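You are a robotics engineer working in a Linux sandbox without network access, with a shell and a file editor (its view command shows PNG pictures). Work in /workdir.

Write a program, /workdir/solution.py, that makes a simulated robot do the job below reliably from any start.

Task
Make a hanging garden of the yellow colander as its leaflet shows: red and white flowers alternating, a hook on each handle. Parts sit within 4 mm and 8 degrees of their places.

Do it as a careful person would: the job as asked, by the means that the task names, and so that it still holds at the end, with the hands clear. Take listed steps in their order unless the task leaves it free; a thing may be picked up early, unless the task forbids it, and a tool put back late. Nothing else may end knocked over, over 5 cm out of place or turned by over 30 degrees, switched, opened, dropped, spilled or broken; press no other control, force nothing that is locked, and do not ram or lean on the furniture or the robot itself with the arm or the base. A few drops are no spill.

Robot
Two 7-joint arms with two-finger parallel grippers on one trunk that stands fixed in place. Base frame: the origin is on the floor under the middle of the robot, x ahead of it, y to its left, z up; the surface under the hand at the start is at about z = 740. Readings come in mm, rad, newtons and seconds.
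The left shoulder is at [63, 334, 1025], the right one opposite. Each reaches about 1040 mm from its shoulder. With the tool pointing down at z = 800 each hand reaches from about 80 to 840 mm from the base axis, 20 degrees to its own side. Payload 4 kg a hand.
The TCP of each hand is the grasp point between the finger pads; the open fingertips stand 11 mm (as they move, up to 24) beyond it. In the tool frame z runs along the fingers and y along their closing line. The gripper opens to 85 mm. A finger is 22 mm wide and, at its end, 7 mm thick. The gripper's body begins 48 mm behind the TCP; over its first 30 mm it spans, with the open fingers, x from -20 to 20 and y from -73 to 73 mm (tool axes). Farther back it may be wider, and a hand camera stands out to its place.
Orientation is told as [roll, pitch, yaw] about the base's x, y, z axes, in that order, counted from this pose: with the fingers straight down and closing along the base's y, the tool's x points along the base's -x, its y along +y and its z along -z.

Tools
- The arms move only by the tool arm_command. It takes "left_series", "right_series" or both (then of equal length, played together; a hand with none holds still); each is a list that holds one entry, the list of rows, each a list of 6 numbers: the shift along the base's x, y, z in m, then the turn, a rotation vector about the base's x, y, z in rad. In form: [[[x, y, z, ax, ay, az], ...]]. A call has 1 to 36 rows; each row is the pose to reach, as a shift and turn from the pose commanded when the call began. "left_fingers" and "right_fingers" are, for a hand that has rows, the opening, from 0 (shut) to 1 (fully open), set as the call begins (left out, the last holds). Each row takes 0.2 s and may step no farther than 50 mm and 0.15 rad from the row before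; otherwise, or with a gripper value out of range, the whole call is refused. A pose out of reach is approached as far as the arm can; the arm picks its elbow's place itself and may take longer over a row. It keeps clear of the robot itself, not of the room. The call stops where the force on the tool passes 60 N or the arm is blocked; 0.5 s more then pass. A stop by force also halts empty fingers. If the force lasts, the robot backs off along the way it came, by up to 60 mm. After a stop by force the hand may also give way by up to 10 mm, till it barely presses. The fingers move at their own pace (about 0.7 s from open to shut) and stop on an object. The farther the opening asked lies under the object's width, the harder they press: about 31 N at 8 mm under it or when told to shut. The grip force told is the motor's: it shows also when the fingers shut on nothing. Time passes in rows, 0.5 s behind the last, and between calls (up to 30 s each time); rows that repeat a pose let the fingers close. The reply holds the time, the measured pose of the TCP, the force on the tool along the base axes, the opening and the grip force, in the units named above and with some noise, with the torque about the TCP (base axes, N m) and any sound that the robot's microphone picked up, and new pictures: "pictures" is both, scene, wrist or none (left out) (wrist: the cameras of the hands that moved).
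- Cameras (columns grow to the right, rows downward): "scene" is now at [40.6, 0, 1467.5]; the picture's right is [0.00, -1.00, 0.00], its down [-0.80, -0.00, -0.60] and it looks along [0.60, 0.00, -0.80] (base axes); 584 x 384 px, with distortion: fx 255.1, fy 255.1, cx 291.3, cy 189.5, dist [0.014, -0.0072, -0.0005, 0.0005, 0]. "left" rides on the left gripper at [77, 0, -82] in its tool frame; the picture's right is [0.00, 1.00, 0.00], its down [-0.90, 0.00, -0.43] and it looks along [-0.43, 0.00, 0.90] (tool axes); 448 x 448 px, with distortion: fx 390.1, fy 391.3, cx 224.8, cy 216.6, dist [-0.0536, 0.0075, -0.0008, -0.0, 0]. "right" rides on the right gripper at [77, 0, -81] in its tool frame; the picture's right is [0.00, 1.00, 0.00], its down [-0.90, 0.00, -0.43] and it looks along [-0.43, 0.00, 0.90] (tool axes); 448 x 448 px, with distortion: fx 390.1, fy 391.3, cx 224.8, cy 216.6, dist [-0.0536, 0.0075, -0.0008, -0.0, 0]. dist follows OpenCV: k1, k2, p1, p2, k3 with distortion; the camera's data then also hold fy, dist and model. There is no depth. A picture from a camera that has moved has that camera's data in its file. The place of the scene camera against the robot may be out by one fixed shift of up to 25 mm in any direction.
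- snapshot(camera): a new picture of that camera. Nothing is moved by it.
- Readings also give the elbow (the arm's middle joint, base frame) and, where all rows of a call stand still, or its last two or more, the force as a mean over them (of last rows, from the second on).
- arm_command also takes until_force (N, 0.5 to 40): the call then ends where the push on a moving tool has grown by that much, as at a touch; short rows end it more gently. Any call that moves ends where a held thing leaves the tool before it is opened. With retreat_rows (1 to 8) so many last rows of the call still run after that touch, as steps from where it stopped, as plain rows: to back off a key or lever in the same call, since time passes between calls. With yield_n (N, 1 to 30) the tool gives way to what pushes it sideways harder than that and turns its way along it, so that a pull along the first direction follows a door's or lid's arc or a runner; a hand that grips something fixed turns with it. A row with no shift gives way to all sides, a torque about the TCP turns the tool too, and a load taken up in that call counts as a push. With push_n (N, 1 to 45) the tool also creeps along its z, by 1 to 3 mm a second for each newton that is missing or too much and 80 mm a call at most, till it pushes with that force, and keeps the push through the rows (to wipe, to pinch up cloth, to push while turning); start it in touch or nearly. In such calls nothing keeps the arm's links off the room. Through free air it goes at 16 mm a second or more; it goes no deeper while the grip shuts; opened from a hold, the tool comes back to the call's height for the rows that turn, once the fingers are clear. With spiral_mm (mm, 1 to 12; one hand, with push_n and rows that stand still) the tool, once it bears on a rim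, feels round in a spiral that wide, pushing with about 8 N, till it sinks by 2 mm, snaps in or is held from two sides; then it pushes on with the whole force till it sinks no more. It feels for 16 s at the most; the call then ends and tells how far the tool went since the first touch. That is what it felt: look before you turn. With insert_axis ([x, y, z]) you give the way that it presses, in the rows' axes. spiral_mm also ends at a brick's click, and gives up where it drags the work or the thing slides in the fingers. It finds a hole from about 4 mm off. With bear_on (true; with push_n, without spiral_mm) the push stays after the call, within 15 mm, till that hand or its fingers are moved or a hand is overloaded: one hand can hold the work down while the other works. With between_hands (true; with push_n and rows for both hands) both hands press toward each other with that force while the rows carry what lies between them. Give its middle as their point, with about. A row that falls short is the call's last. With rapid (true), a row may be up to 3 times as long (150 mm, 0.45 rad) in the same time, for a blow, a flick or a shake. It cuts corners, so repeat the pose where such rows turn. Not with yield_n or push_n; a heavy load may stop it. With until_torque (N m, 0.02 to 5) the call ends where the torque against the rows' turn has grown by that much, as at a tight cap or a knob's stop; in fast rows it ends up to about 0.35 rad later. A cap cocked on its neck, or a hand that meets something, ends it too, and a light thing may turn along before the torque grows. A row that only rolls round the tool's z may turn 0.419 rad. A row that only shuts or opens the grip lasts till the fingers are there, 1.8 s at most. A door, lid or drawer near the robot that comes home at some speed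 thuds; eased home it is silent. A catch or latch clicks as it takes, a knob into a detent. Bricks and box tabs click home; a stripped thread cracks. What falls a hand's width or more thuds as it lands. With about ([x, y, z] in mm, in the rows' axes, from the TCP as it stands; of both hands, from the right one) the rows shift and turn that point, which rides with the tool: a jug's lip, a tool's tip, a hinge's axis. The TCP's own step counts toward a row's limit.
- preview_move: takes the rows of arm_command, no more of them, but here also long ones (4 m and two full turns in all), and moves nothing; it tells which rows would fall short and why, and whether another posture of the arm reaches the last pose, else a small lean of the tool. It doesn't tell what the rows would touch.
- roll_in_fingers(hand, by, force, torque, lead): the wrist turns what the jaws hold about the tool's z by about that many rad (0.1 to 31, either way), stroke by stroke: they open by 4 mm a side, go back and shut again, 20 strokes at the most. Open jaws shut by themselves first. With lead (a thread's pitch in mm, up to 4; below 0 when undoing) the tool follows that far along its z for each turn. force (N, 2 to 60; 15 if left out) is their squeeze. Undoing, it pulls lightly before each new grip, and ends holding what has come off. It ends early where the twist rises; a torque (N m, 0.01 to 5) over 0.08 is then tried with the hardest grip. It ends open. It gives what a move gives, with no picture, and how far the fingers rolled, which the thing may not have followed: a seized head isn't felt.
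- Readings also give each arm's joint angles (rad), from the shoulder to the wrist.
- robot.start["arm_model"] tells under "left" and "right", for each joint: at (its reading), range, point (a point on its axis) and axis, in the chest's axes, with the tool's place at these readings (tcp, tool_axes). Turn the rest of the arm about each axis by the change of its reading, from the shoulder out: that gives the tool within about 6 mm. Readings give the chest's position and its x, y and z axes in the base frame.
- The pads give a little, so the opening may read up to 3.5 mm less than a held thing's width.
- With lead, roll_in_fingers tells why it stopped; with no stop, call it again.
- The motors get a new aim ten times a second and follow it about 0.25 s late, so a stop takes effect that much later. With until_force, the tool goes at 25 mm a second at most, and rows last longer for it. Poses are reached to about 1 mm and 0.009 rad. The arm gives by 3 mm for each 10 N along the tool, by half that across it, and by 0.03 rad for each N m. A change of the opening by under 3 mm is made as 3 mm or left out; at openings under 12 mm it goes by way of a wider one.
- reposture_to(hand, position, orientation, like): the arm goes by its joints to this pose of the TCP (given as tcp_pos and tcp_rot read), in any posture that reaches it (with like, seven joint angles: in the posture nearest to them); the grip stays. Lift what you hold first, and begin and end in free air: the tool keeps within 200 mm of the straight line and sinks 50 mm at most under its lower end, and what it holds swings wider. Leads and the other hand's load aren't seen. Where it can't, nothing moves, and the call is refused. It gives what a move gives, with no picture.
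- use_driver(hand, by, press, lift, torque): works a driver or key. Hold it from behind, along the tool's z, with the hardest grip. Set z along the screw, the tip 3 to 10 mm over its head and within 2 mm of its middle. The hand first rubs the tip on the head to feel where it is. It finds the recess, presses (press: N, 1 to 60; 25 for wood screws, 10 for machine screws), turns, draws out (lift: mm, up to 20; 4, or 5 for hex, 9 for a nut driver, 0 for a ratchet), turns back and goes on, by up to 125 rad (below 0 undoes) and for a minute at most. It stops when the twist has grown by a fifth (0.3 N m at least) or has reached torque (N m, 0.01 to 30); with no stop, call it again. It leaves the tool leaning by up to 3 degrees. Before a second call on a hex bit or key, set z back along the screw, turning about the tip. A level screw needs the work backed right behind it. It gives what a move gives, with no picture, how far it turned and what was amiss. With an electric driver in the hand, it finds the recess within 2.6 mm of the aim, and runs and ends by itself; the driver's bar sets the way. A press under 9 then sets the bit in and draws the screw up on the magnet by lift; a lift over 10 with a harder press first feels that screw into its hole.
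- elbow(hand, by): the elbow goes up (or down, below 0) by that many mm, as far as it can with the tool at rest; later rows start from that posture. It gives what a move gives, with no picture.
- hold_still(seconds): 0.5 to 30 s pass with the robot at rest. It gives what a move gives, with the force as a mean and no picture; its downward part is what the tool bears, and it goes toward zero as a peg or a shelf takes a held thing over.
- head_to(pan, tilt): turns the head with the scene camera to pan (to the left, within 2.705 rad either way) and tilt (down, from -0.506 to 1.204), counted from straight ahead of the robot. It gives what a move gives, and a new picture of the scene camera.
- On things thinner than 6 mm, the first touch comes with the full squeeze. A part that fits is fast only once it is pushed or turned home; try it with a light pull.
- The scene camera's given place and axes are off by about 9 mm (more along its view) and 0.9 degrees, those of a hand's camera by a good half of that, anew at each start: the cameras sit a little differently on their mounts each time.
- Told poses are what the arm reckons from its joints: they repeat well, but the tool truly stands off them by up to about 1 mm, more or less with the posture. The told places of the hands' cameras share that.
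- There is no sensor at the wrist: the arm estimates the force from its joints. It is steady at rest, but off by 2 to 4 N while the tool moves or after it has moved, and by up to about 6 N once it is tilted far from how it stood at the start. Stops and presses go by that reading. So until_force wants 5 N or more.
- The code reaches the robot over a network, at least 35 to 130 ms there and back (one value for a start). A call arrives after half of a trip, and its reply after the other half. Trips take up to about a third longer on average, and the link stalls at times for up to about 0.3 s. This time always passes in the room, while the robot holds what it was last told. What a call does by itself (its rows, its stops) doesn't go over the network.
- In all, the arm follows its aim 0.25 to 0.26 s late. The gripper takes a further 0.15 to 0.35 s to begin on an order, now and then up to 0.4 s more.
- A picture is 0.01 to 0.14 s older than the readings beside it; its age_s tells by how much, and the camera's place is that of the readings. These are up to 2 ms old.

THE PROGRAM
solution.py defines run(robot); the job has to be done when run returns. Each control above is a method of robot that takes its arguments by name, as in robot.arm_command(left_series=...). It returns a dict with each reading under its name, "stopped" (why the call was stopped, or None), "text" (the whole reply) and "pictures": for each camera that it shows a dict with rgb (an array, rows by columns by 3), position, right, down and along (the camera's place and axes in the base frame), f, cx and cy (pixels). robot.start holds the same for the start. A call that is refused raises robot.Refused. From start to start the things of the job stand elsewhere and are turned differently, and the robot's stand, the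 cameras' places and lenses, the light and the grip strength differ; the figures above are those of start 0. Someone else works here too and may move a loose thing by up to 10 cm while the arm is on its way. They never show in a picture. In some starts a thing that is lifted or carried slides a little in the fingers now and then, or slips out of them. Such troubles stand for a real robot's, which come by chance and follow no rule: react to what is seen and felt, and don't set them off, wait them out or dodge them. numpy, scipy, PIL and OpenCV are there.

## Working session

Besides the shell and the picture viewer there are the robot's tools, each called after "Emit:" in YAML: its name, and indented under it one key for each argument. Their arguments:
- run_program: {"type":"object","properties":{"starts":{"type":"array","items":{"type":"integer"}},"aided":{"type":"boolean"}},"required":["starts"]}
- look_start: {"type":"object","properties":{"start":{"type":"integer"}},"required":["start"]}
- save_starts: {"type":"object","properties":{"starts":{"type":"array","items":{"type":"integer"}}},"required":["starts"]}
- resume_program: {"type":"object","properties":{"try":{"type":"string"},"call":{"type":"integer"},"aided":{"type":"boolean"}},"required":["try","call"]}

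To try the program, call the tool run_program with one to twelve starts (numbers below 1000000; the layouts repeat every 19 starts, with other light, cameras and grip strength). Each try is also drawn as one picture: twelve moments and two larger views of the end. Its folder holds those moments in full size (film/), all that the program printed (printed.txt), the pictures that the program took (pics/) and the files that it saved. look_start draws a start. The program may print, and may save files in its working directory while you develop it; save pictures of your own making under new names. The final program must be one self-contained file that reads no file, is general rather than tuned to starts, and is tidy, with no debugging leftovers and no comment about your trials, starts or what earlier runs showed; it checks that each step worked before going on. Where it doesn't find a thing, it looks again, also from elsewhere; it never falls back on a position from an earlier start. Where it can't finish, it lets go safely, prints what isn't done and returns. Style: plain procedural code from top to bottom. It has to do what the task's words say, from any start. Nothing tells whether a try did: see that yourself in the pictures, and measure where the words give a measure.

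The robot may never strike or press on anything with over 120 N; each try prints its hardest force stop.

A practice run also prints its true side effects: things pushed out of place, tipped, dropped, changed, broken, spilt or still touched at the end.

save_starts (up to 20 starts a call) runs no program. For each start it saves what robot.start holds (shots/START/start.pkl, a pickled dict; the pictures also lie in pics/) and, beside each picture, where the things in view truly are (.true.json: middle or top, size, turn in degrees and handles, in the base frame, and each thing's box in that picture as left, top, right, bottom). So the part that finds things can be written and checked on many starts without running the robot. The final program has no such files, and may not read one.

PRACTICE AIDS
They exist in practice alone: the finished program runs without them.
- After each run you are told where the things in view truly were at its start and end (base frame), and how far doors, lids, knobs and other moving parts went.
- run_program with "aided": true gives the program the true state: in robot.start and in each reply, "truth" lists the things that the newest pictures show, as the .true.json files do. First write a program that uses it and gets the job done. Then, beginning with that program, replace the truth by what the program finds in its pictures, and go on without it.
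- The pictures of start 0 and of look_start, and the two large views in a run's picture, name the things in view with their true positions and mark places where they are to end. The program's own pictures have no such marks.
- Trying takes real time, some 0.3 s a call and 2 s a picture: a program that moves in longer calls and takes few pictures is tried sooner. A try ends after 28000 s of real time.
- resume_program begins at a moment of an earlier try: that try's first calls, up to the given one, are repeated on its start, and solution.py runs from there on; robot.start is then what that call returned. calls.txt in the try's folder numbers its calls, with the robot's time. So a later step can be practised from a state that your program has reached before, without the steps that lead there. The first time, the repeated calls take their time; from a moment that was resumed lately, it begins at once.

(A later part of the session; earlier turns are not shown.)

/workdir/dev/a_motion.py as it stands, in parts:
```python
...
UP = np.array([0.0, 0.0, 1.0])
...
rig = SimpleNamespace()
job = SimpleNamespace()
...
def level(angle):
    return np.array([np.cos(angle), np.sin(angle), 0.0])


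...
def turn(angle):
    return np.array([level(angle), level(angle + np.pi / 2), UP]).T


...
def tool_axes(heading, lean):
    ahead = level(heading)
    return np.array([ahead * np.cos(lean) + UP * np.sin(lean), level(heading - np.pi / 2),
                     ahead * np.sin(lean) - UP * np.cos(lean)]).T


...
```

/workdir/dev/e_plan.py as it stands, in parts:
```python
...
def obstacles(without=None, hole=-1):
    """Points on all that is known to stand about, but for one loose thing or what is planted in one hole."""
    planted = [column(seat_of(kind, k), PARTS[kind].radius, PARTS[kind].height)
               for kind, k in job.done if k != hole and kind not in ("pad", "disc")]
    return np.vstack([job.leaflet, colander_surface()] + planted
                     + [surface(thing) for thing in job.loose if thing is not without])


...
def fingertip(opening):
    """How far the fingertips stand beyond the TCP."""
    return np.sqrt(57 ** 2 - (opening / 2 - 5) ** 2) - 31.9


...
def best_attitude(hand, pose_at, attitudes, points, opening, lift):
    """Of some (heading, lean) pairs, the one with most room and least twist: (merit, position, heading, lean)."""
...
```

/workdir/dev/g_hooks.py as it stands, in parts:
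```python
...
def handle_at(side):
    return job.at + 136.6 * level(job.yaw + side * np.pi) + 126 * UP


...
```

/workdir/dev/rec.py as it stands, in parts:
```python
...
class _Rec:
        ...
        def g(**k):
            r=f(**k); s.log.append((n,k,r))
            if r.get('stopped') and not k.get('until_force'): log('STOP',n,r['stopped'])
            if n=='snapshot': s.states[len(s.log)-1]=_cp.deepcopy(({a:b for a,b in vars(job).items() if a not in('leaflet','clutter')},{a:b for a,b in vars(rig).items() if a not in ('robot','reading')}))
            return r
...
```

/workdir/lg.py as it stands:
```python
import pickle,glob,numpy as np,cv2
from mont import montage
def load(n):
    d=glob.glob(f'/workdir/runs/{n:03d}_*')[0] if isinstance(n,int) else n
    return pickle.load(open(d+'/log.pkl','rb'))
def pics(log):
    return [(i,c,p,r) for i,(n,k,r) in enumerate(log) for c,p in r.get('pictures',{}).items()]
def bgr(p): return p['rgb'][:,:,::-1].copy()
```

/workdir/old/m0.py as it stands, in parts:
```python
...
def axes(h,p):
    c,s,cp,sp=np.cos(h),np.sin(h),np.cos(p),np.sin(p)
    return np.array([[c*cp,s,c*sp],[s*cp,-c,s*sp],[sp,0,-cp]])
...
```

```bash
cd /workdir; cat dev/g_hooks.py dev/z_run.py dev/rec.py th.py; cat exp/e4.py; cat rs.py bx.sh; ls runs | tail -50
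```

```text
# ---------------------------------------------------------------- the hooks

def hook_edges():
    """Both edges of a hook's wire, top half first: from the top loop's centre, with x toward its tip."""
    angles = np.linspace(-0.1, np.pi + 0.73, 21)
    halves = []
    for radius in (12.0, 8.0):
        arc = radius * np.c_[np.cos(angles), 0 * angles, np.sin(angles)]
        halves.append(np.vstack([arc, arc[-1] + np.outer(np.arange(1, 6) / 5, (7.45, 0, -8.33))]))
    return np.array(halves + [-half - 30 * UP for half in halves])


def read_block(hand):
    """Look at the block from the side. Returns it and its hooks, each with its loop's centre and its tip's yaw."""
    block = next(thing for thing in job.loose if thing.kind == "block")
    side = wrap(block.yaw + np.pi / 2 - outward(hand, block.at), np.pi)
    cam = view(hand, block.at + 35 * UP, 270, side, 1.0)
    block = nearest(note_things(cam, ["block"]), block.at, 30)
    hooks = []
    for along in (32.5, -32.5):
        loop = block.at + along * level(block.yaw) + 45 * UP
        fits = [fit_pose(cam, hook_edges()[:2], loop, turn(yaw), loop - 35 * UP,
                         [shift(0.5 * level(yaw)), twist(0.025 * level(yaw))], 0.6) + (yaw,)
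                for yaw in (block.yaw, block.yaw + np.pi)]
        log('  slot', [(f[0] - loop, f[2]) for f in fits], block.score, true('hook', loop))  #DEV
        score, yaw = max((fit[2], fit[3]) for fit in fits)
        if score > 0.2:
            hooks.append(SimpleNamespace(at=loop, yaw=yaw))
    return block, hooks


def hook_grip(loop, heading, lean):
    """Where the TCP goes to pinch the top of a hook's loop."""
    return loop - tool_axes(heading, lean)[:, 2] * (3.5 + fingertip(4))


def handle_at(side):
    return job.at + 136.6 * level(job.yaw + side * np.pi) + 126 * UP


def plan_hook(block, hook, side):
    """The hand and attitude to take a hook with. The hand's camera is on the side of the tip, or opposite."""
    plans, points = [], obstacles(block)
    beside_bar = points[np.linalg.norm((points - handle_at(side))[:, :2], axis=1) > 14]
    for hand, flip, lean in [(hand, flip, lean) for hand in SHOULDER for flip in (0, np.pi) for lean in (-0.25, 0, 0.15, 0.3, 0.45, 0.6)]:
        take = best_attitude(hand, lambda h, t: hook_grip(hook.at, h, t), [(hook.yaw + flip, lean)], points, 25, 35)
        put = best_attitude(hand, lambda h, t: hook_grip(handle_at(side) + 3 * UP, h, t),
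                            [(job.yaw + side * np.pi + np.pi + flip, lean)], beside_bar, 16, 50)
        if take[1] is not None and put[1] is not None:
            plans.append(SimpleNamespace(merit=take[0] + put[0] - 8 * abs(lean - 0.1), hand=hand, flip=flip, lean=lean, parts=(take[0], put[0])))
    return max(plans, key=lambda plan: plan.merit, default=None)


def show_hook(hand, flip, lean):
    """Hold the hook up before the other hand's camera."""
    side = np.sign(SHOULDER[hand][1])
    loop = np.array([500.0, side * 120, rig.table + 290])
    pos = hook_grip(loop, 0.0, lean)
    if cross(hand, pos, 0.0, lean, 15, 70):
        return None
    other, attitude = OTHER[hand], (side * np.pi / 2, 1.3)
    rig.out.add(other)
    swing(other, loop - 20 * UP - tool_axes(*attitude) @ (CAMERA_AT + CAMERA_ALONG * 200), *attitude)
    cam = snapshot(other)
    tool = tool_frame(hand)[1]
    loop = tool_frame(hand)[0] + tool[:, 2] * (3.5 + fingertip(4))
    place, axes, score = fit_pose(cam, hook_edges()[1:], loop, turn(flip), loop + 8 * UP,
                                  [shift((1.5, 0, 0)), shift(1.5 * UP), twist((0, 0.06, 0))], 1.0)
    log('  shown', place - loop, np.degrees(Rotation.from_matrix(axes @ turn(-flip)).as_rotvec()), score, true('hook', loop))  #DEV
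    park(other)


def hang_hook(side):
    set_fingers("right", 85)
    refind_colander("right")
    log('  colander', true('colander', job.at), np.degrees(job.yaw))  #DEV
    block, hooks = read_block("right")
    plans = [(plan_hook(block, hook, side), hook) for hook in hooks]
    if not any(pair[0] for pair in plans):
        raise RuntimeError("no hook can be reached")
    plan, hook = max([pair for pair in plans if pair[0]], key=lambda pair: pair[0].merit)
    log('hook', side, plan)  #DEV
    hand, heading, lean = plan.hand, hook.yaw + plan.flip, plan.lean
    goal = hook_grip(hook.at, heading, lean)
    take_turn(hand)
    set_fingers(hand, 25)
    cross(hand, goal, heading, lean)
    move_exactly(hand, goal + 35 * UP, heading, lean)
    place, axes, score = fit_pose(snapshot(hand), PARTS["block"].outline, block.at, turn(block.yaw), hook.at,
                                  [shift((1, 0, 0)), shift((0, 1, 0)), twist(0.01 * UP)], 1.0)
    log('  block', place - block.at, np.degrees(wrap(bearing(axes[:, 0]) - block.yaw)), score)  #DEV
    goal = goal + place + axes @ turn(-block.yaw) @ (hook.at - block.at) - hook.at
    move_exactly(hand, goal + 15 * UP, heading, lean)
    move(hand, goal, heading, lean, step=5, until_force=8)
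    log('  grip', set_fingers(hand, 0), tool_frame(hand)[0] - goal)  #DEV
    snapshot(hand)  #DEV
    log('  lift', move(hand, goal + 35 * UP, step=8))  #DEV
    show_hook(hand, plan.flip, lean)
    out = level(job.yaw + side * np.pi)
    heading = job.yaw + side * np.pi + np.pi + plan.flip
    log('  carry', cross(hand, hook_grip(handle_at(side) + 22 * out, heading, lean), heading, lean, 15, 70))  #DEV
    cam = snapshot(hand)
    before = handle_at(side)
    place, axes, score = fit_pose(cam, np.vstack([handle_edges()[6 * side:][:6], ring(121, 129, count=96).reshape(4, 24, 3)]), job.at, turn(job.yaw), before,
                                  [shift((1, 0, 0)), shift((0, 1, 0)), twist(0.01 * UP)], 1.0)
    bar = place + axes @ turn(-job.yaw) @ (before - job.at)
    log('  handle', bar - before, score, true('hook', tool_frame(hand)[0] + tool_frame(hand)[1][:, 2] * (3.5 + fingertip(4)) - 42 * UP))  #DEV
    bar = before
    move_exactly(hand, hook_grip(bar + 22 * out + 50 * UP, heading, lean), heading, lean)
    snapshot(hand)  #DEV
    move_exactly(hand, hook_grip(bar + 22 * out + 28 * UP, heading, lean), heading, lean, step=10)
    for outside, above in ((13.2, 17.8), (3.9, 7.3), (0, 2.5)):
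        stopped = move(hand, hook_grip(bar + outside * out + above * UP, heading, lean), heading, lean, step=4, until_force=6)
        log('  in', stopped, rig.reading[hand + "_contact_force"])  #DEV
    set_fingers(hand, 16)
    move(hand, within_reach(hand, tool_frame(hand)[0] + 50 * UP, heading, lean), step=12)
    set_fingers(hand, 85)
    snapshot(hand)  #DEV
    for spin in (1, -1):  #DEV
        spin = wrap(bearing(out) + spin * 2.0 - outward(hand, bar))  #DEV
        if abs(spin) < 2.2:  #DEV
            view(hand, bar, 260, spin, 0.9)  #DEV
            log('  hung', true('hook', bar - 49.25 * UP + 3 * UP), true('colander', job.at))  #DEV
            break  #DEV

# ---------------------------------------------------------------- the job

def run(robot):
    rig.robot, rig.reading, rig.out = robot, robot.start, {"left", "right"}
    rig.table = 740.0
    rig.mount = {hand: np.zeros(6) for hand in SHOULDER}
    rig.grey = {hand: np.zeros(2) for hand in SHOULDER}
    job.loose, job.done, job.skew, job.load = [], [], 0.0, None
    try:
        measure_colander()
        take_stock()
        for kind in ("pad", "disc", "cup"):
            put_in(kind)
        holes = sorted(range(6), key=lambda hole: -apart(seat_of("pot", hole), SHOULDER["right"]))
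        for hole in holes:
            put_in("pot", hole)
        for hole in holes:
            put_in(("red", "white")[hole % 2], hole)
        put_in("stopper")
    except RuntimeError as trouble:
        print("Not done:", trouble)
    park("left")
    park("right")


# ---- development recorder
import pickle as _pk, traceback as _tb, copy as _cp
_LOG=[]
def _fmt(v):
    if isinstance(v,(float,np.floating)): return '%.2f'%v
    if isinstance(v,np.ndarray): return '['+' '.join('%.1f'%x for x in v.ravel())+']'
    if isinstance(v,(list,tuple)): return '('+', '.join(_fmt(x) for x in v)+')'
    if isinstance(v,SimpleNamespace): return _fmt([(k,x) for k,x in vars(v).items()])
    return str(v)
def log(*a): _LOG.append('%d '%(len(REC.log)-1)+' '.join(_fmt(x) for x in a))
_NAMES={'pad':'drain pad','disc':'cork','cup':'watering cup','pot':'little clay pot','stopper':'stopper','red':'red fl','white':'white fl','hook':'steel hook','colander':'colander'}
def true(kind,foot,fresh=False):
    T=[r['truth'] for n,k,r in REC.log if r.get('truth')]
    if not T: return ''
    T=[t for t in T[-1] if _NAMES[kind] in t['name']]
    if not T: return 'T none'
    t=min(T,key=lambda t:np.linalg.norm(np.array(t['centre'])-foot-[0,0,t['size'][2]/2]))
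    return 'T%s yaw %.0f tilt %d'%(_fmt(np.array([*t['centre'][:2],t['foot_top_z'][0]])-foot),t['yaw'],t['tilt'])
class _Rec:
    def __init__(s,robot):
        s._r=robot; s.start=robot.start; s.Refused=robot.Refused; s.log=[('start',{},robot.start)]; s.states={}
    def __getattr__(s,n):
        f=getattr(s._r,n)
        def g(**k):
            r=f(**k); s.log.append((n,k,r))
            if r.get('stopped') and not k.get('until_force'): log('STOP',n,r['stopped'])
            if n=='snapshot': s.states[len(s.log)-1]=_cp.deepcopy(({a:b for a,b in vars(job).items() if a not in('leaflet','clutter')},{a:b for a,b in vars(rig).items() if a not in ('robot','reading')}))
            return r
        return g
_run=run
def run(robot):
    global REC
    REC=_Rec(robot)
    try: _run(REC)
    except Exception: print(_tb.format_exc()[-700:])
    finally:
        _pk.dump(REC.log,open('log.pkl','wb')); open('log.txt','w').write('\n'.join(_LOG)+'\n')
        _pk.dump((REC.states,vars(job)),open('states.pkl','wb'))
from fall import *
angles = np.linspace(-0.1, np.pi + 0.73, 21); arc = 10 * np.c_[np.cos(angles), 0 * angles, np.sin(angles)]
half=np.vstack([arc, arc[-1] + np.outer(np.arange(1, 6) / 5, (7.45, 0, -8.33))]); HOOK=np.array([half,-half-30*UP])
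ims=[]
def show(c,cen,h,P):
    im=big(c); D=np.dstack([(list(c.wires.values())[0]*255).astype(np.uint8)]*3); q=project(c,cen); r=int(390*h/np.linalg.norm(cen-c.at)); o=[]
    for x in (im,D):
        x=cv2.resize(cv2.getRectSubPix(x,(2*r,2*r),tuple(map(float,q))),(200,200),interpolation=cv2.INTER_CUBIC)
        for p in project(c,P).reshape(-1,2): cv2.circle(x,tuple(int(round(v)) for v in (p-q)*100/r+99.5),1,(0,0,255),-1)
        o.append(x)
    return o
for s in (1,6,7,9,10,12,13,5,11):
    d='runs/015_start%d'%s; L,S,J=run_of(d); ll=open(d+'/log.txt').read().split('\n')
    g=lambda w:[int(l.split()[0]) for l in ll if len(l.split())>1 and l.split()[1]==w]
    for n,i in enumerate(sorted(set(g('slot')))):
        b=[t for t in S[i][0]['loose'] if t.kind=='block'][0]; c=cam_at(L,S,i); b=nearest(find_things('block',c,rig.table),b.at,30); o=[]
        for al in (32.5,-32.5):
            loop=b.at+al*level(b.yaw)+45*UP
            F=[fit_pose(c,HOOK[:1],loop,turn(y),loop-40*UP,[shift(.5*level(y)),twist(.02*level(y)),twist(.02*level(y+np.pi/2))],.8,wire_agreement) for y in (b.yaw,b.yaw+np.pi)]
            o.append('%.2f %.2f %s'%(F[0][2],F[1][2],((F[0][0]-loop)@turn(b.yaw)).round(1)))
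            if al>0 and n==0 and len(ims)<32: ims+=show(c,loop-10*UP,35,HOOK[:1]@F[0][1].T+F[0][0])
        print(s,'slot',o)
    for n,i in enumerate(g('shown')):
        c=cam_at(L,S,i); reading_at(L,i); h=OTHER[c.hand]; pos,tool=tool_frame(h); loop=pos+tool[:,2]*(3.5+fingertip(4))
        F=[fit_pose(c,HOOK,loop,turn(f),loop+8*UP,[shift((1.5,0,0)),shift(1.5*UP),twist((0,.06,0))],1.5,wire_agreement)+(f,) for f in (0,np.pi)]
        f=max(F,key=lambda f:f[2]); print(s,'shown',(f[0]-loop).round(1),np.degrees(Rotation.from_matrix(f[1]@turn(-f[3])).as_rotvec()[1]).round(1),[round(float(x[2]),2) for x in F],[l for l in ll if l.startswith('%d   shown'%i)][0].split('T')[-1])
        if n==0 and len(ims)<32: ims+=show(c,loop-15*UP,40,HOOK@f[1].T+f[0])
cv2.imwrite('/tmp/m.png',montage(ims,8))
def run(robot):
    rig.robot, rig.reading, rig.out = robot, robot.start, {"left", "right"}
    rig.table = 740.0
    rig.mount = {hand: np.zeros(6) for hand in SHOULDER}
    rig.grey = {hand: np.zeros(2) for hand in SHOULDER}
    job.loose, job.done, job.skew = [], [], 0.0
    measure_colander(); take_stock()
    hand="right"
    block,hooks=read_block(hand)
    print(block.at,np.degrees(block.yaw),[(t.kind,t.at[:2].round()) for t in job.loose if apart(t.at,block.at)<170])
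    heading=unwound(hand,block.at,block.yaw+np.pi/2) ; heading=outward(hand,block.at)+wrap(heading-outward(hand,block.at),np.pi)
    lean=0.45
    tip=block.at+level(heading)*36+10*UP
    pos=tip-tool_axes(heading,lean)[:,2]*24
    print(reaches(hand,pos,heading,lean),clearance(obstacles(block),hand,pos,heading,lean,0))
    set_fingers(hand,0); cross(hand,pos,heading,lean); print(move(hand,pos+40*UP,heading,lean),move(hand,pos,heading,lean,until_force=8))
    snapshot(hand)
    print(move(hand,pos-level(heading)*35,heading,lean,until_force=12),tool_frame(hand)[0]-pos,rig.reading[hand+"_contact_force"])
    snapshot(hand)
    move(hand,tool_frame(hand)[0]+5*level(heading)+60*UP); set_fingers(hand,85)
    block,hooks=read_block(hand); print(block.at,np.degrees(block.yaw))
    park("left"); park("right")
import sys,glob,re
n=sys.argv[1]; pat=sys.argv[2] if len(sys.argv)>2 else r'LOST|STOP|ASIDE|looked|lay|laid|REFUSED|seen None|lying|upturned'
for d in sorted(glob.glob('/workdir/runs/%03d_*'%int(n)),key=lambda d:int(d.split('start')[1])):
    print('==',d.split('/')[-1],'L',int(d.split('start')[1])%19)
    for l in open(d+'/log.txt'):
        if re.search(pat,l) and 'held thing left' not in l: print('  ',l.rstrip()[:int(sys.argv[3]) if len(sys.argv)>3 else 150])
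#!/bin/bash
cd /workdir/dev; cat [a-n]_*.py ../exp/$1.py rec.py > ../solution.py; cd ..; python -m py_compile solution.py
011_start104
011_start95
011_start96
011_start97
011_start98
011_start99
012_start111
012_start115
013_start105
013_start106
013_start107
013_start108
013_start109
013_start110
013_start112
013_start113
013_start130
013_start134
014_start0
014_start2
015_start1
015_start10
015_start11
015_start12
015_start13
015_start3
015_start4
015_start5
015_start6
015_start7
015_start8
015_start9
016_start6
016_start7
017_start4
017_start6
017_start7
018_start14
018_start17
018_start6
018_start8
019_start16
020_start0
020_start1
020_start13
020_start15
020_start16
020_start17
020_start18
020_start8
```

View /workdir/start0/pics/000_scene.png

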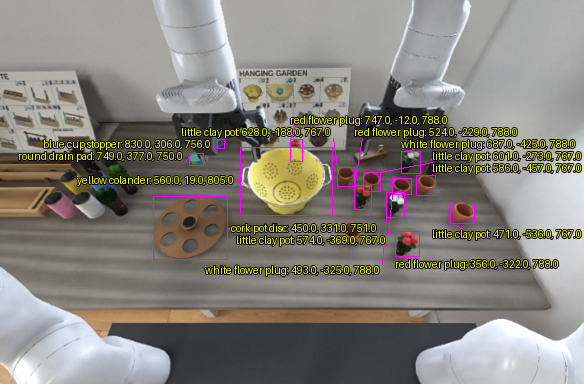

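```bash
cd /workdir; cat fall.py ld.py; ls /tmp/m.png v | head -80; python rs.py 15 'hook|hung|shown|handle|  in |grip' 170 | grep -v '   grip [0-9][0-9]' | head -70
```

```text
from ld import *
import re,pickle,os
def cam_at(L,S,i):
    r=L[i][2]; h,p=list(r['pictures'].items())[0]
    st=S[i][1]; rig.mount=st['mount']; rig.grey=st['grey']; rig.table=st['table']
    return develop(p,h)
def run_of(d):
    L=load(d); S,J=pickle.load(open(d+'/states.pkl','rb')); return L,S,J
def fallen(ds):
    out=[]
    for d in ds:
        L,S,J=run_of(d)
        for l in open(d+'/log.txt'):
            m=re.match(r'(\d+) pic (\S+) \((.*?)\) (\S+) (\S+)',l)
            if m: out.append(SimpleNamespace(d=d[-2:],i=int(m[1]),kind=m[2],c=np.array(m[3].split(','),float),yaw=float(m[4]),tilt=int(m[5]),cam=cam_at(L,S,int(m[1])),truth=L[int(m[1])][2]['truth'],table=rig.table))
    return out
def crop(cam,c,half=65,size=300):
    q=project(cam,c); h=int(390*half/np.linalg.norm(c-cam.at))
    return cv2.resize(cv2.getRectSubPix(big(cam),(2*h,2*h),tuple(map(float,q))),(size,size),interpolation=cv2.INTER_CUBIC)
def reading_at(L,i):
    while 'left_tcp_rot' not in L[i][2]: i-=1
    rig.reading=L[i][2]
import sys,glob
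from lg import *
np.set_printoptions(precision=2,suppress=True,linewidth=200)
for f in sorted(glob.glob('/workdir/dev/[a-n]_*.py')): exec(compile(open(f).read(),f,'exec'))
rig.table=740.
log=lambda *a:None
rig.mount={};rig.grey={}
def grey_of(P):
    im=np.vstack([p['rgb'][:290:4,::4].reshape(-1,3) for p in P]).astype(float)+8
    uv=np.log(im[:,[0,2]]/im[:,[1]]); return np.median(uv[(np.abs(uv).max(1)<0.35)&(im.max(1)<230)],0)
_D=None
def cams_of(s,h):
    global _D
    if _D is None: _D=pickle.load(open('/workdir/cache.pkl','rb'))
    if h not in _D[s]: return []
    d=_D[s][h]; rig.mount[h]=d['mount']; rig.grey[h]=grey_of(d['P'][:6])
    return [develop(p,h) for p in d['P']]
STARTS=[95,96,97,98,99,100,101,102,103,104,105,106,107,108,109,110,130,112,113,134]
def draw(im,cam,curves,col=(0,255,255),k=1):
    for q in project(cam,curves).reshape(-1,2): cv2.circle(im,tuple(int(round((v+.5)*k-.5)) for v in q),1,col,-1)
def big(cam,k=1): return cv2.resize(cam.rgb[:,:,::-1].copy(),None,fx=k,fy=k,interpolation=cv2.INTER_CUBIC)
/tmp/m.png

v:
a.png
b.png
c.png
sv.png
sv1.png
== 015_start1 L 1
   502 hook 0 ((merit, 19.77), (hand, right), (flip, 3.14), (lean, 0.15), (parts, (22.86, -2.69)))
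   510   grip 4.00 [0.0 -0.0 0.3]
   518   shown [2.7 0.0 3.0] [-0.0 3.0 -0.0] 0.34 T[256.0 -174.1 -286.2] yaw -92 tilt 3
   522   handle [-0.6 0.8 0.0] 0.33 T[239.5 -471.5 -220.6] yaw -92 tilt 3
   526   in None (2.90, 0.70, -1.40)
   527   in None (2.30, 2.20, -1.10)
   528   in None (1.30, 0.70, 0.00)
   536   hung T[227.9 -458.2 -75.9] yaw -92 tilt 3 T[-1.9 0.9 0.8] yaw -81 tilt 0
   544 hook 1 ((merit, 17.70), (hand, right), (flip, 3.14), (lean, 0.15), (parts, (22.67, -4.57)))
   554   grip 4.00 [-0.2 -0.1 0.5]
   561   shown [0.2 0.0 4.5] [-0.0 0.7 0.0] 0.36 T[0.7 -0.2 -40.1] yaw 0 tilt 3
   565   handle [-2.3 1.8 0.0] 0.35 T[0.4 -1.2 2.5] yaw -81 tilt 3
   571   in None (2.80, 0.70, 0.60)
   572   in None (4.10, -0.10, 0.00)
   573   in None (0.80, 3.00, -0.40)
   581   hung T[0.0 2.7 -0.9] yaw -81 tilt 4 T[-1.2 1.5 0.8] yaw -81 tilt 0
== 015_start3 L 3
== 015_start4 L 4
== 015_start5 L 5
   468 hook 0 ((merit, 17.74), (hand, right), (flip, 0), (lean, 0), (parts, (22.93, -4.39)))
   480   grip 4.20 [0.0 0.6 -0.3]
   487   shown [-3.7 0.0 0.5] [0.0 -5.3 -0.0] 0.38 T[-0.4 0.3 -41.1] yaw -180 tilt 1
   491   handle [-0.6 1.0 0.0] 0.34 T[-0.3 0.1 1.0] yaw 178 tilt 1
   496   in None (-2.60, -2.60, -0.20)
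   497   in None (-3.60, -1.70, 0.30)
   498   in None (-1.90, -2.20, 0.50)
   506   hung T[-2.2 -0.0 -0.8] yaw 177 tilt 4 T[-1.7 -2.8 0.9] yaw -3 tilt 0
   513 hook 1 ((merit, 20.50), (hand, right), (flip, 3.14), (lean, 0.15), (parts, (22.97, -2.07)))
   524   grip 4.20 [-0.1 -0.1 0.2]
   531   shown [4.5 0.0 0.2] [-0.0 6.6 0.0] 0.29 T none
   535   handle [-2.3 1.2 0.0] 0.30 T none
   539   in None (-2.10, -3.40, 2.00)
   540   in None (-1.80, -1.70, 1.90)
   541   in None (-2.20, -1.90, 0.90)
   549   hung T none T[-1.2 -2.9 0.9] yaw -3 tilt 0
== 015_start6 L 6
   491 hook 0 ((merit, 19.79), (hand, right), (flip, 3.14), (lean, 0.15), (parts, (23.11, -2.92)))
   501   grip 4.10 [0.4 -0.3 1.1]
   509   shown [3.8 0.0 2.0] [-0.0 1.9 -0.0] 0.30 T[233.1 -112.0 -285.5] yaw -80 tilt 3
   514   handle [0.1 -2.2 0.0] 0.34 T[321.5 -475.5 -220.5] yaw -80 tilt 3
   520   in None (0.40, 0.90, 0.10)
   521   in None (0.50, 0.50, 0.50)
   522   in None (-0.60, 0.90, 0.20)
   530   hung T[312.2 -455.7 -75.8] yaw -80 tilt 3 T[1.9 -1.2 0.9] yaw 115 tilt 0
   538 hook 1 ((merit, 18.24), (hand, right), (flip, 3.14), (lean, 0.15), (parts, (22.93, -4.29)))
   549   grip 4.10 [-0.4 -0.1 0.2]
   556   shown [-1.2 0.0 0.3] [0.0 -1.3 -0.0] 0.33 T[-0.3 0.2 -40.6] yaw 0 tilt 0
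   560   handle [-1.5 -2.1 0.0] 0.36 T[-0.4 0.5 1.4] yaw -64 tilt 0
   566   in None (0.60, -1.20, 0.90)
   567   in None (1.00, -2.30, -1.50)
   568   in None (1.90, -3.00, -0.10)
   576   hung T[1.5 -0.9 -0.8] yaw -64 tilt 4 T[1.0 -0.3 0.9] yaw 115 tilt 0
== 015_start7 L 7
   463 hook 0 ((merit, 19.62), (hand, right), (flip, 3.14), (lean, 0.15), (parts, (22.31, -2.29)))
   472   grip 3.90 [0.1 0.3 -0.1]
   479   shown [3.0 0.0 3.6] [-0.0 2.6 0.0] 0.34 T[231.1 -146.4 -286.4] yaw -104 tilt 3
   483   handle [1.1 -1.8 0.0] 0.30 T[206.1 -446.0 -221.6] yaw -104 tilt 3
   487   in None (1.00, 1.20, 1.30)
   488   in None (1.60, -0.10, 0.80)
   489   in None (-0.30, 1.10, -0.10)
   497   hung T[173.6 -457.5 -76.5] yaw -104 tilt 3 T[-2.5 -1.1 0.3] yaw -93 tilt 0
   505 hook 1 ((merit, 17.63), (hand, right), (flip, 0), (lean, 0), (parts, (22.92, -4.49)))
   515   grip 3.90 [-0.3 0.5 -0.5]
   522   shown [0.6 0.0 0.8] [-0.0 1.6 -0.0] 0.43 T[-1.1 -0.2 -41.0] yaw 180 tilt 1
   526   handle [-0.8 0.8 0.0] 0.38 T[-0.4 -1.2 1.4] yaw -93 tilt 1
   531   in None (0.50, 0.40, -0.40)
   532   in None (0.80, -0.80, 0.00)
   533   in None (0.60, 0.80, -0.80)
   541   hung T[0.3 0.2 -1.5] yaw -93 tilt 3 T[-1.6 -1.2 0.3] yaw -93 tilt 0
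```

View /tmp/m.png

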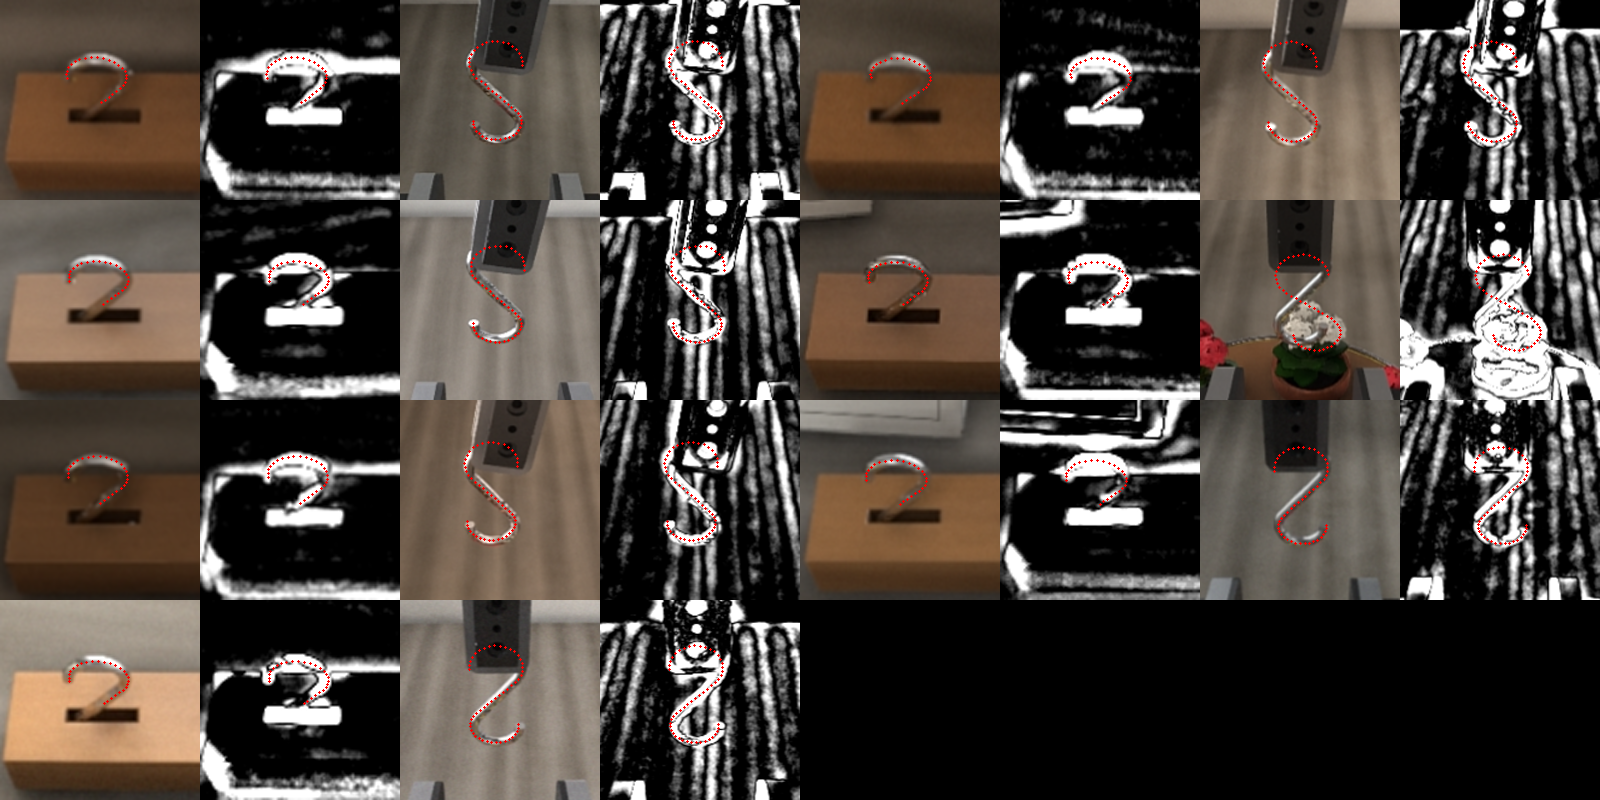

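```bash
cd /workdir; cat > hk.py <<'E'
from ld import *
import pickle
BL={0:(757,-308),1:(754,-326),2:(734,-283),3:(761,-239),4:(753,-167),5:(757,-289),6:(738,-265),7:(724,-296),8:(725,-249),9:(732,-393),10:(727,-314),11:(701,-155),12:(757,-440),13:(763,-348),14:(766,-311),15:(778,-353),16:(842,-149),17:(756,-339),18:(746,-305)}
E
python - <<'E'
import glob,pickle,os,sys
sys.path.insert(0,'/workdir')
from fall import *
W={}
for d in sorted(glob.glob('runs/01[4-9]_*')+glob.glob('runs/020_*')):
    try: S,J=pickle.load(open(d+'/states.pkl','rb'))
    except Exception as e: continue
    s=int(d.split('start')[1])%19
    b=[t for t in J.get('loose',[]) if t.kind=='block']
    if b and J.get('leaflet') is not None and 'clutter' in J: W[s]=dict(J,block=b[0])
print(sorted(W)); pickle.dump(W,open('ends.pkl','wb'))
for s in sorted(W): J=W[s]; print(s,J['at'].round(),round(np.degrees(J['yaw'])),J['block'].at.round(),round(np.degrees(J['block'].yaw)),J['leaflet'].min(0).round(),J['leaflet'].max(0).round(),round(J['wall']))
L=load('runs/020_start0'); print(L[0][2]['arm_model']['right']['range'],L[0][2]['arm_model']['left']['range'])
E
```

```text
[0, 1, 2, 3, 4, 5, 6, 7, 8, 9, 10, 11, 12, 13, 14, 15, 16, 17, 18]
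0 [559.  20. 739.] 93 [ 757. -309.  739.] 108 [ 798. -217.  739.] [ 995.  208. 1005.] -652
1 [547.  29. 740.] 99 [ 752. -327.  740.] 88 [ 800. -198.  740.] [ 997.  227. 1006.] -671
2 [563.  85. 740.] 4 [ 734. -283.  740.] 98 [ 774. -161.  740.] [ 982.  268. 1006.] -588
3 [587.  61. 739.] 90 [ 761. -239.  739.] 81 [ 802. -173.  739.] [1004.  254. 1005.] -594
4 [502. 139. 739.] 2 [ 753. -167.  739.] 85 [802. -63. 739.] [ 998.  361. 1005.] -531
5 [422. -15. 739.] 178 [ 757. -289.  739.] 94 [ 807. -277.  739.] [1004.  148. 1005.] -717
6 [481.  99. 739.] 115 [ 738. -266.  739.] 101 [ 804. -164.  739.] [1006.  263. 1005.] -566
7 [549.  55. 740.] 87 [ 724. -296.  740.] 75 [ 799. -164.  740.] [1005.  264. 1006.] -629
8 [565.  90. 740.] 88 [ 725. -250.  740.] 77 [ 801. -161.  740.] [ 999.  263. 1006.] -565
9 [ 512. -133.  739.] 167 [ 732. -393.  739.] 86 [ 779. -347.  739.] [ 990.   83. 1005.] -802
10 [527. -56. 739.] 6 [ 727. -314.  739.] 77 [ 806. -329.  739.] [1002.   95. 1005.] -748
11 [470. 125. 740.] 181 [ 701. -155.  740.] 98 [ 804. -163.  740.] [1000.  262. 1006.] -608
12 [546. -35. 739.] 90 [ 757. -440.  739.] 88 [ 766. -310.  739.] [ 987.  125. 1005.] -737
13 [587. -20. 739.] 103 [ 761. -349.  739.] 90 [ 770. -243.  739.] [ 991.  192. 1005.] -657
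14 [548.  20. 739.] 157 [ 766. -311.  739.] 83 [ 761. -215.  739.] [ 995.  225. 1005.] -626
15 [529. -12. 740.] 2 [ 778. -353.  740.] 87 [ 743. -267.  740.] [ 981.  174. 1006.] -636
16 [507. 252. 739.] 172 [ 842. -149.  739.] 114 [767. -45. 739.] [ 992.  392. 1005.] -515
17 [441. -29. 739.] 178 [ 756. -337.  739.] 79 [ 803. -263.  739.] [1000.  162. 1005.] -691
18 [626. -25. 739.] 8 [ 746. -305.  739.] 95 [ 800. -263.  739.] [1002.  164. 1005.] -658
[[-3.05433, 3.05433], [-2.19911, 2.19911], [-3.05433, 3.05433], [0.03491, 2.53073], [-3.05433, 3.05433], [-2.04204, 2.04204], [-3.05433, 3.05433]] [[-3.05433, 3.05433], [-2.19911, 2.19911], [-3.05433, 3.05433], [0.03491, 2.53073], [-3.05433, 3.05433], [-2.04204, 2.04204], [-3.05433, 3.05433]]
```

```bash
cd /workdir; cp dev/g_hooks.py old/g_hooks_v1.py; cat > hk.py <<'E'
from fall import *
W=pickle.load(open('/workdir/ends.pkl','rb')); rig.robot=SimpleNamespace(start=load('/workdir/runs/020_start0')[0][2]); rig.out=set()
def world(s):
    J=W[s]; vars(job).update(J); rig.table=job.at[2]; job.loose=[J['block']]
    job.done=[(k,None) for k in ('pad','disc','cup')]+[('pot',h) for h in range(6)]+[(('red','white')[h%2],h) for h in range(6)]+[('stopper',None)]
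    return J['block']
E
python - <<'E'
from hk import *
def grip_of(flip,sl): return SimpleNamespace(foot=np.array([15.5*np.cos(flip),0,fingertip(4)-4]),axes=tool_axes(flip,sl).T,n=(int(flip),round(sl,1)))
G=[grip_of(f,s) for f in (0,np.pi) for s in np.arange(-.7,.71,.1)]
def holding(g,loop,axes):
    tool=axes@g.axes.T; return loop-tool@g.foot,np.arctan2(tool[0,1],-tool[1,1]),np.arctan2(tool[2,0],-tool[2,2])
def merit(hand,g,loop,axes,pts,lift):
    pos,h,l=holding(g,loop,axes); return best_attitude(hand,lambda a,b:pos,[(h,l)],pts,20,lift)[0]
f=lambda v:'.' if v==-np.inf else '#' if v>12 else '+' if v>0 else '-'
for s in range(19):
    b=world(s); P=obstacles(b); y=b.yaw%np.pi
    o=[]
    for hand in ('right','left'):
        o.append(hand[0]+' '+' '.join(''.join(f(merit(hand,g,b.at+al*level(y)+45*UP,turn(y),P,35)) for g in G) for al in ((32.5,-32.5) if hand=='right' else (32.5,))))
    print('L%d take'%s,*o)
    for side in (0,1):
        bar=handle_at(side); Q=P[(P[:,2]>bar[2]+14)|(np.linalg.norm((P-bar)[:,:2],axis=1)>70)]
        print('    hang',bar[:2].round(),*[hand[0]+' '+''.join(f(merit(hand,g,bar,turn(job.yaw+side*np.pi+np.pi),Q,50)) for g in G) for hand in ('right','left')])
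E
```

```text
L0 take r ##########..........########## ########..............######## l ..............................
    hang [551. 156.] r ----###................####+-- l ----#######################---
    hang [ 566. -116.] r ----#######################--- l ----####..............#####+--
L1 take r ...########################... #############....############# l ..............................
    hang [525. 163.] r ----####..............#####+-- l ----#######################---
    hang [ 570. -106.] r ----#######################--- l ----####..............#####+--
L2 take r ############################## #############....############# l ..............................
    hang [699.  95.] r ----......................#+-- l .......................####+--
    hang [426.  75.] r .---#######################--. l ----#######################---
L3 take r .......################....... .....####################..... l ..............................
    hang [586. 198.] r ----#....................##--- l ----#######################---
    hang [587. -76.] r ----#######################--- l ----####..............#####---
L4 take r ........##############........ ......##################...... l ..............................
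    hang [639. 143.] r ----#....................##+-- l ....................#######+--
    hang [366. 135.] r .---#######################--. l ----########......#########---
L5 take r ..############..############.. ###########........########### l ..............................
    hang [286. -10.] r ----#######################--- l ----#######################---
    hang [559. -20.] r ----#######........########--- l ----######..........#######---
L6 take r ##############..############## ###########........########### l ..............................
    hang [424. 223.] r ----#####............######+-- l ----#######################---
    hang [538. -25.] r ----#######################+-- l ----######..........#######+--
L7 take r ....######################.... ..##########################.. l ..............................
    hang [555. 192.] r ----##..................###+-- l ----#######################---
    hang [542. -81.] r ----#######################--- l ----######..........#######---
L8 take r .....####################..... ..##########################.. l ..............................
    hang [570. 227.] r ----......................#+-- l ----#######################---
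    hang [560. -46.] r .---#######################--. l ----######..........#######+--
L9 take r ############################## ##############..############## l ..............................
    hang [ 379. -102.] r ----#######################--- l .---#######################--.
    hang [ 645. -164.] r ----######..........#######+-- l ----......................#+--
L10 take r ....######################.... .############################. l ..............................
    hang [663. -43.] r ......................#####--- l ----##..................###---
    hang [391. -70.] r ----##########..###########--- l ----#######################---
L11 take r .############################. ############################## l ####......................####
    hang [333. 124.] r ----#######################--- l ----########......#########---
    hang [606. 127.] r ----##..................###--- l ...................########---
L12 take r ##########..........########## ########..............######## l ..............................
    hang [545. 102.] r ----#####............######+-- l ----#######################---
    hang [ 546. -171.] r ----#######################--- l ----###................####+--
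L13 take r ...##########....##########... ##########..........########## l ..............................
    hang [556. 113.] r ----#####............######+-- l ----#######################---
    hang [ 619. -153.] r ----#######################+-- l ----#....................##+--
L14 take r .......################....... .....#########..#########..... l ..............................
    hang [422.  74.] r ----#######################--- l ----#########.................
    hang [673. -34.] r ----###................####+-- l ........................###+--
L15 take r .............................. .............................. l ..............................
    hang [665.  -7.] r ----###................####+-- l ----###................####+--
    hang [392. -16.] r ----#######################--- l ----#######################---
L16 take r .............................. .............................. l ..............................
    hang [371. 272.] r ......##################...... l ----######....................
    hang [642. 233.] r -............................- l ....................#######+--
L17 take r ......##################...... ...########################... l ..............................
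    hang [304. -24.] r ----#######################--- l ----#######################---
    hang [577. -33.] r ----#######........########+-- l ----#####............######+--
L18 take r -+############################ ############......############ l ..............................
    hang [762.  -7.] r ..........................#+-- l ----......................#+--
    hang [491. -44.] r ..--#######################-.. l ..--#######################-..
```

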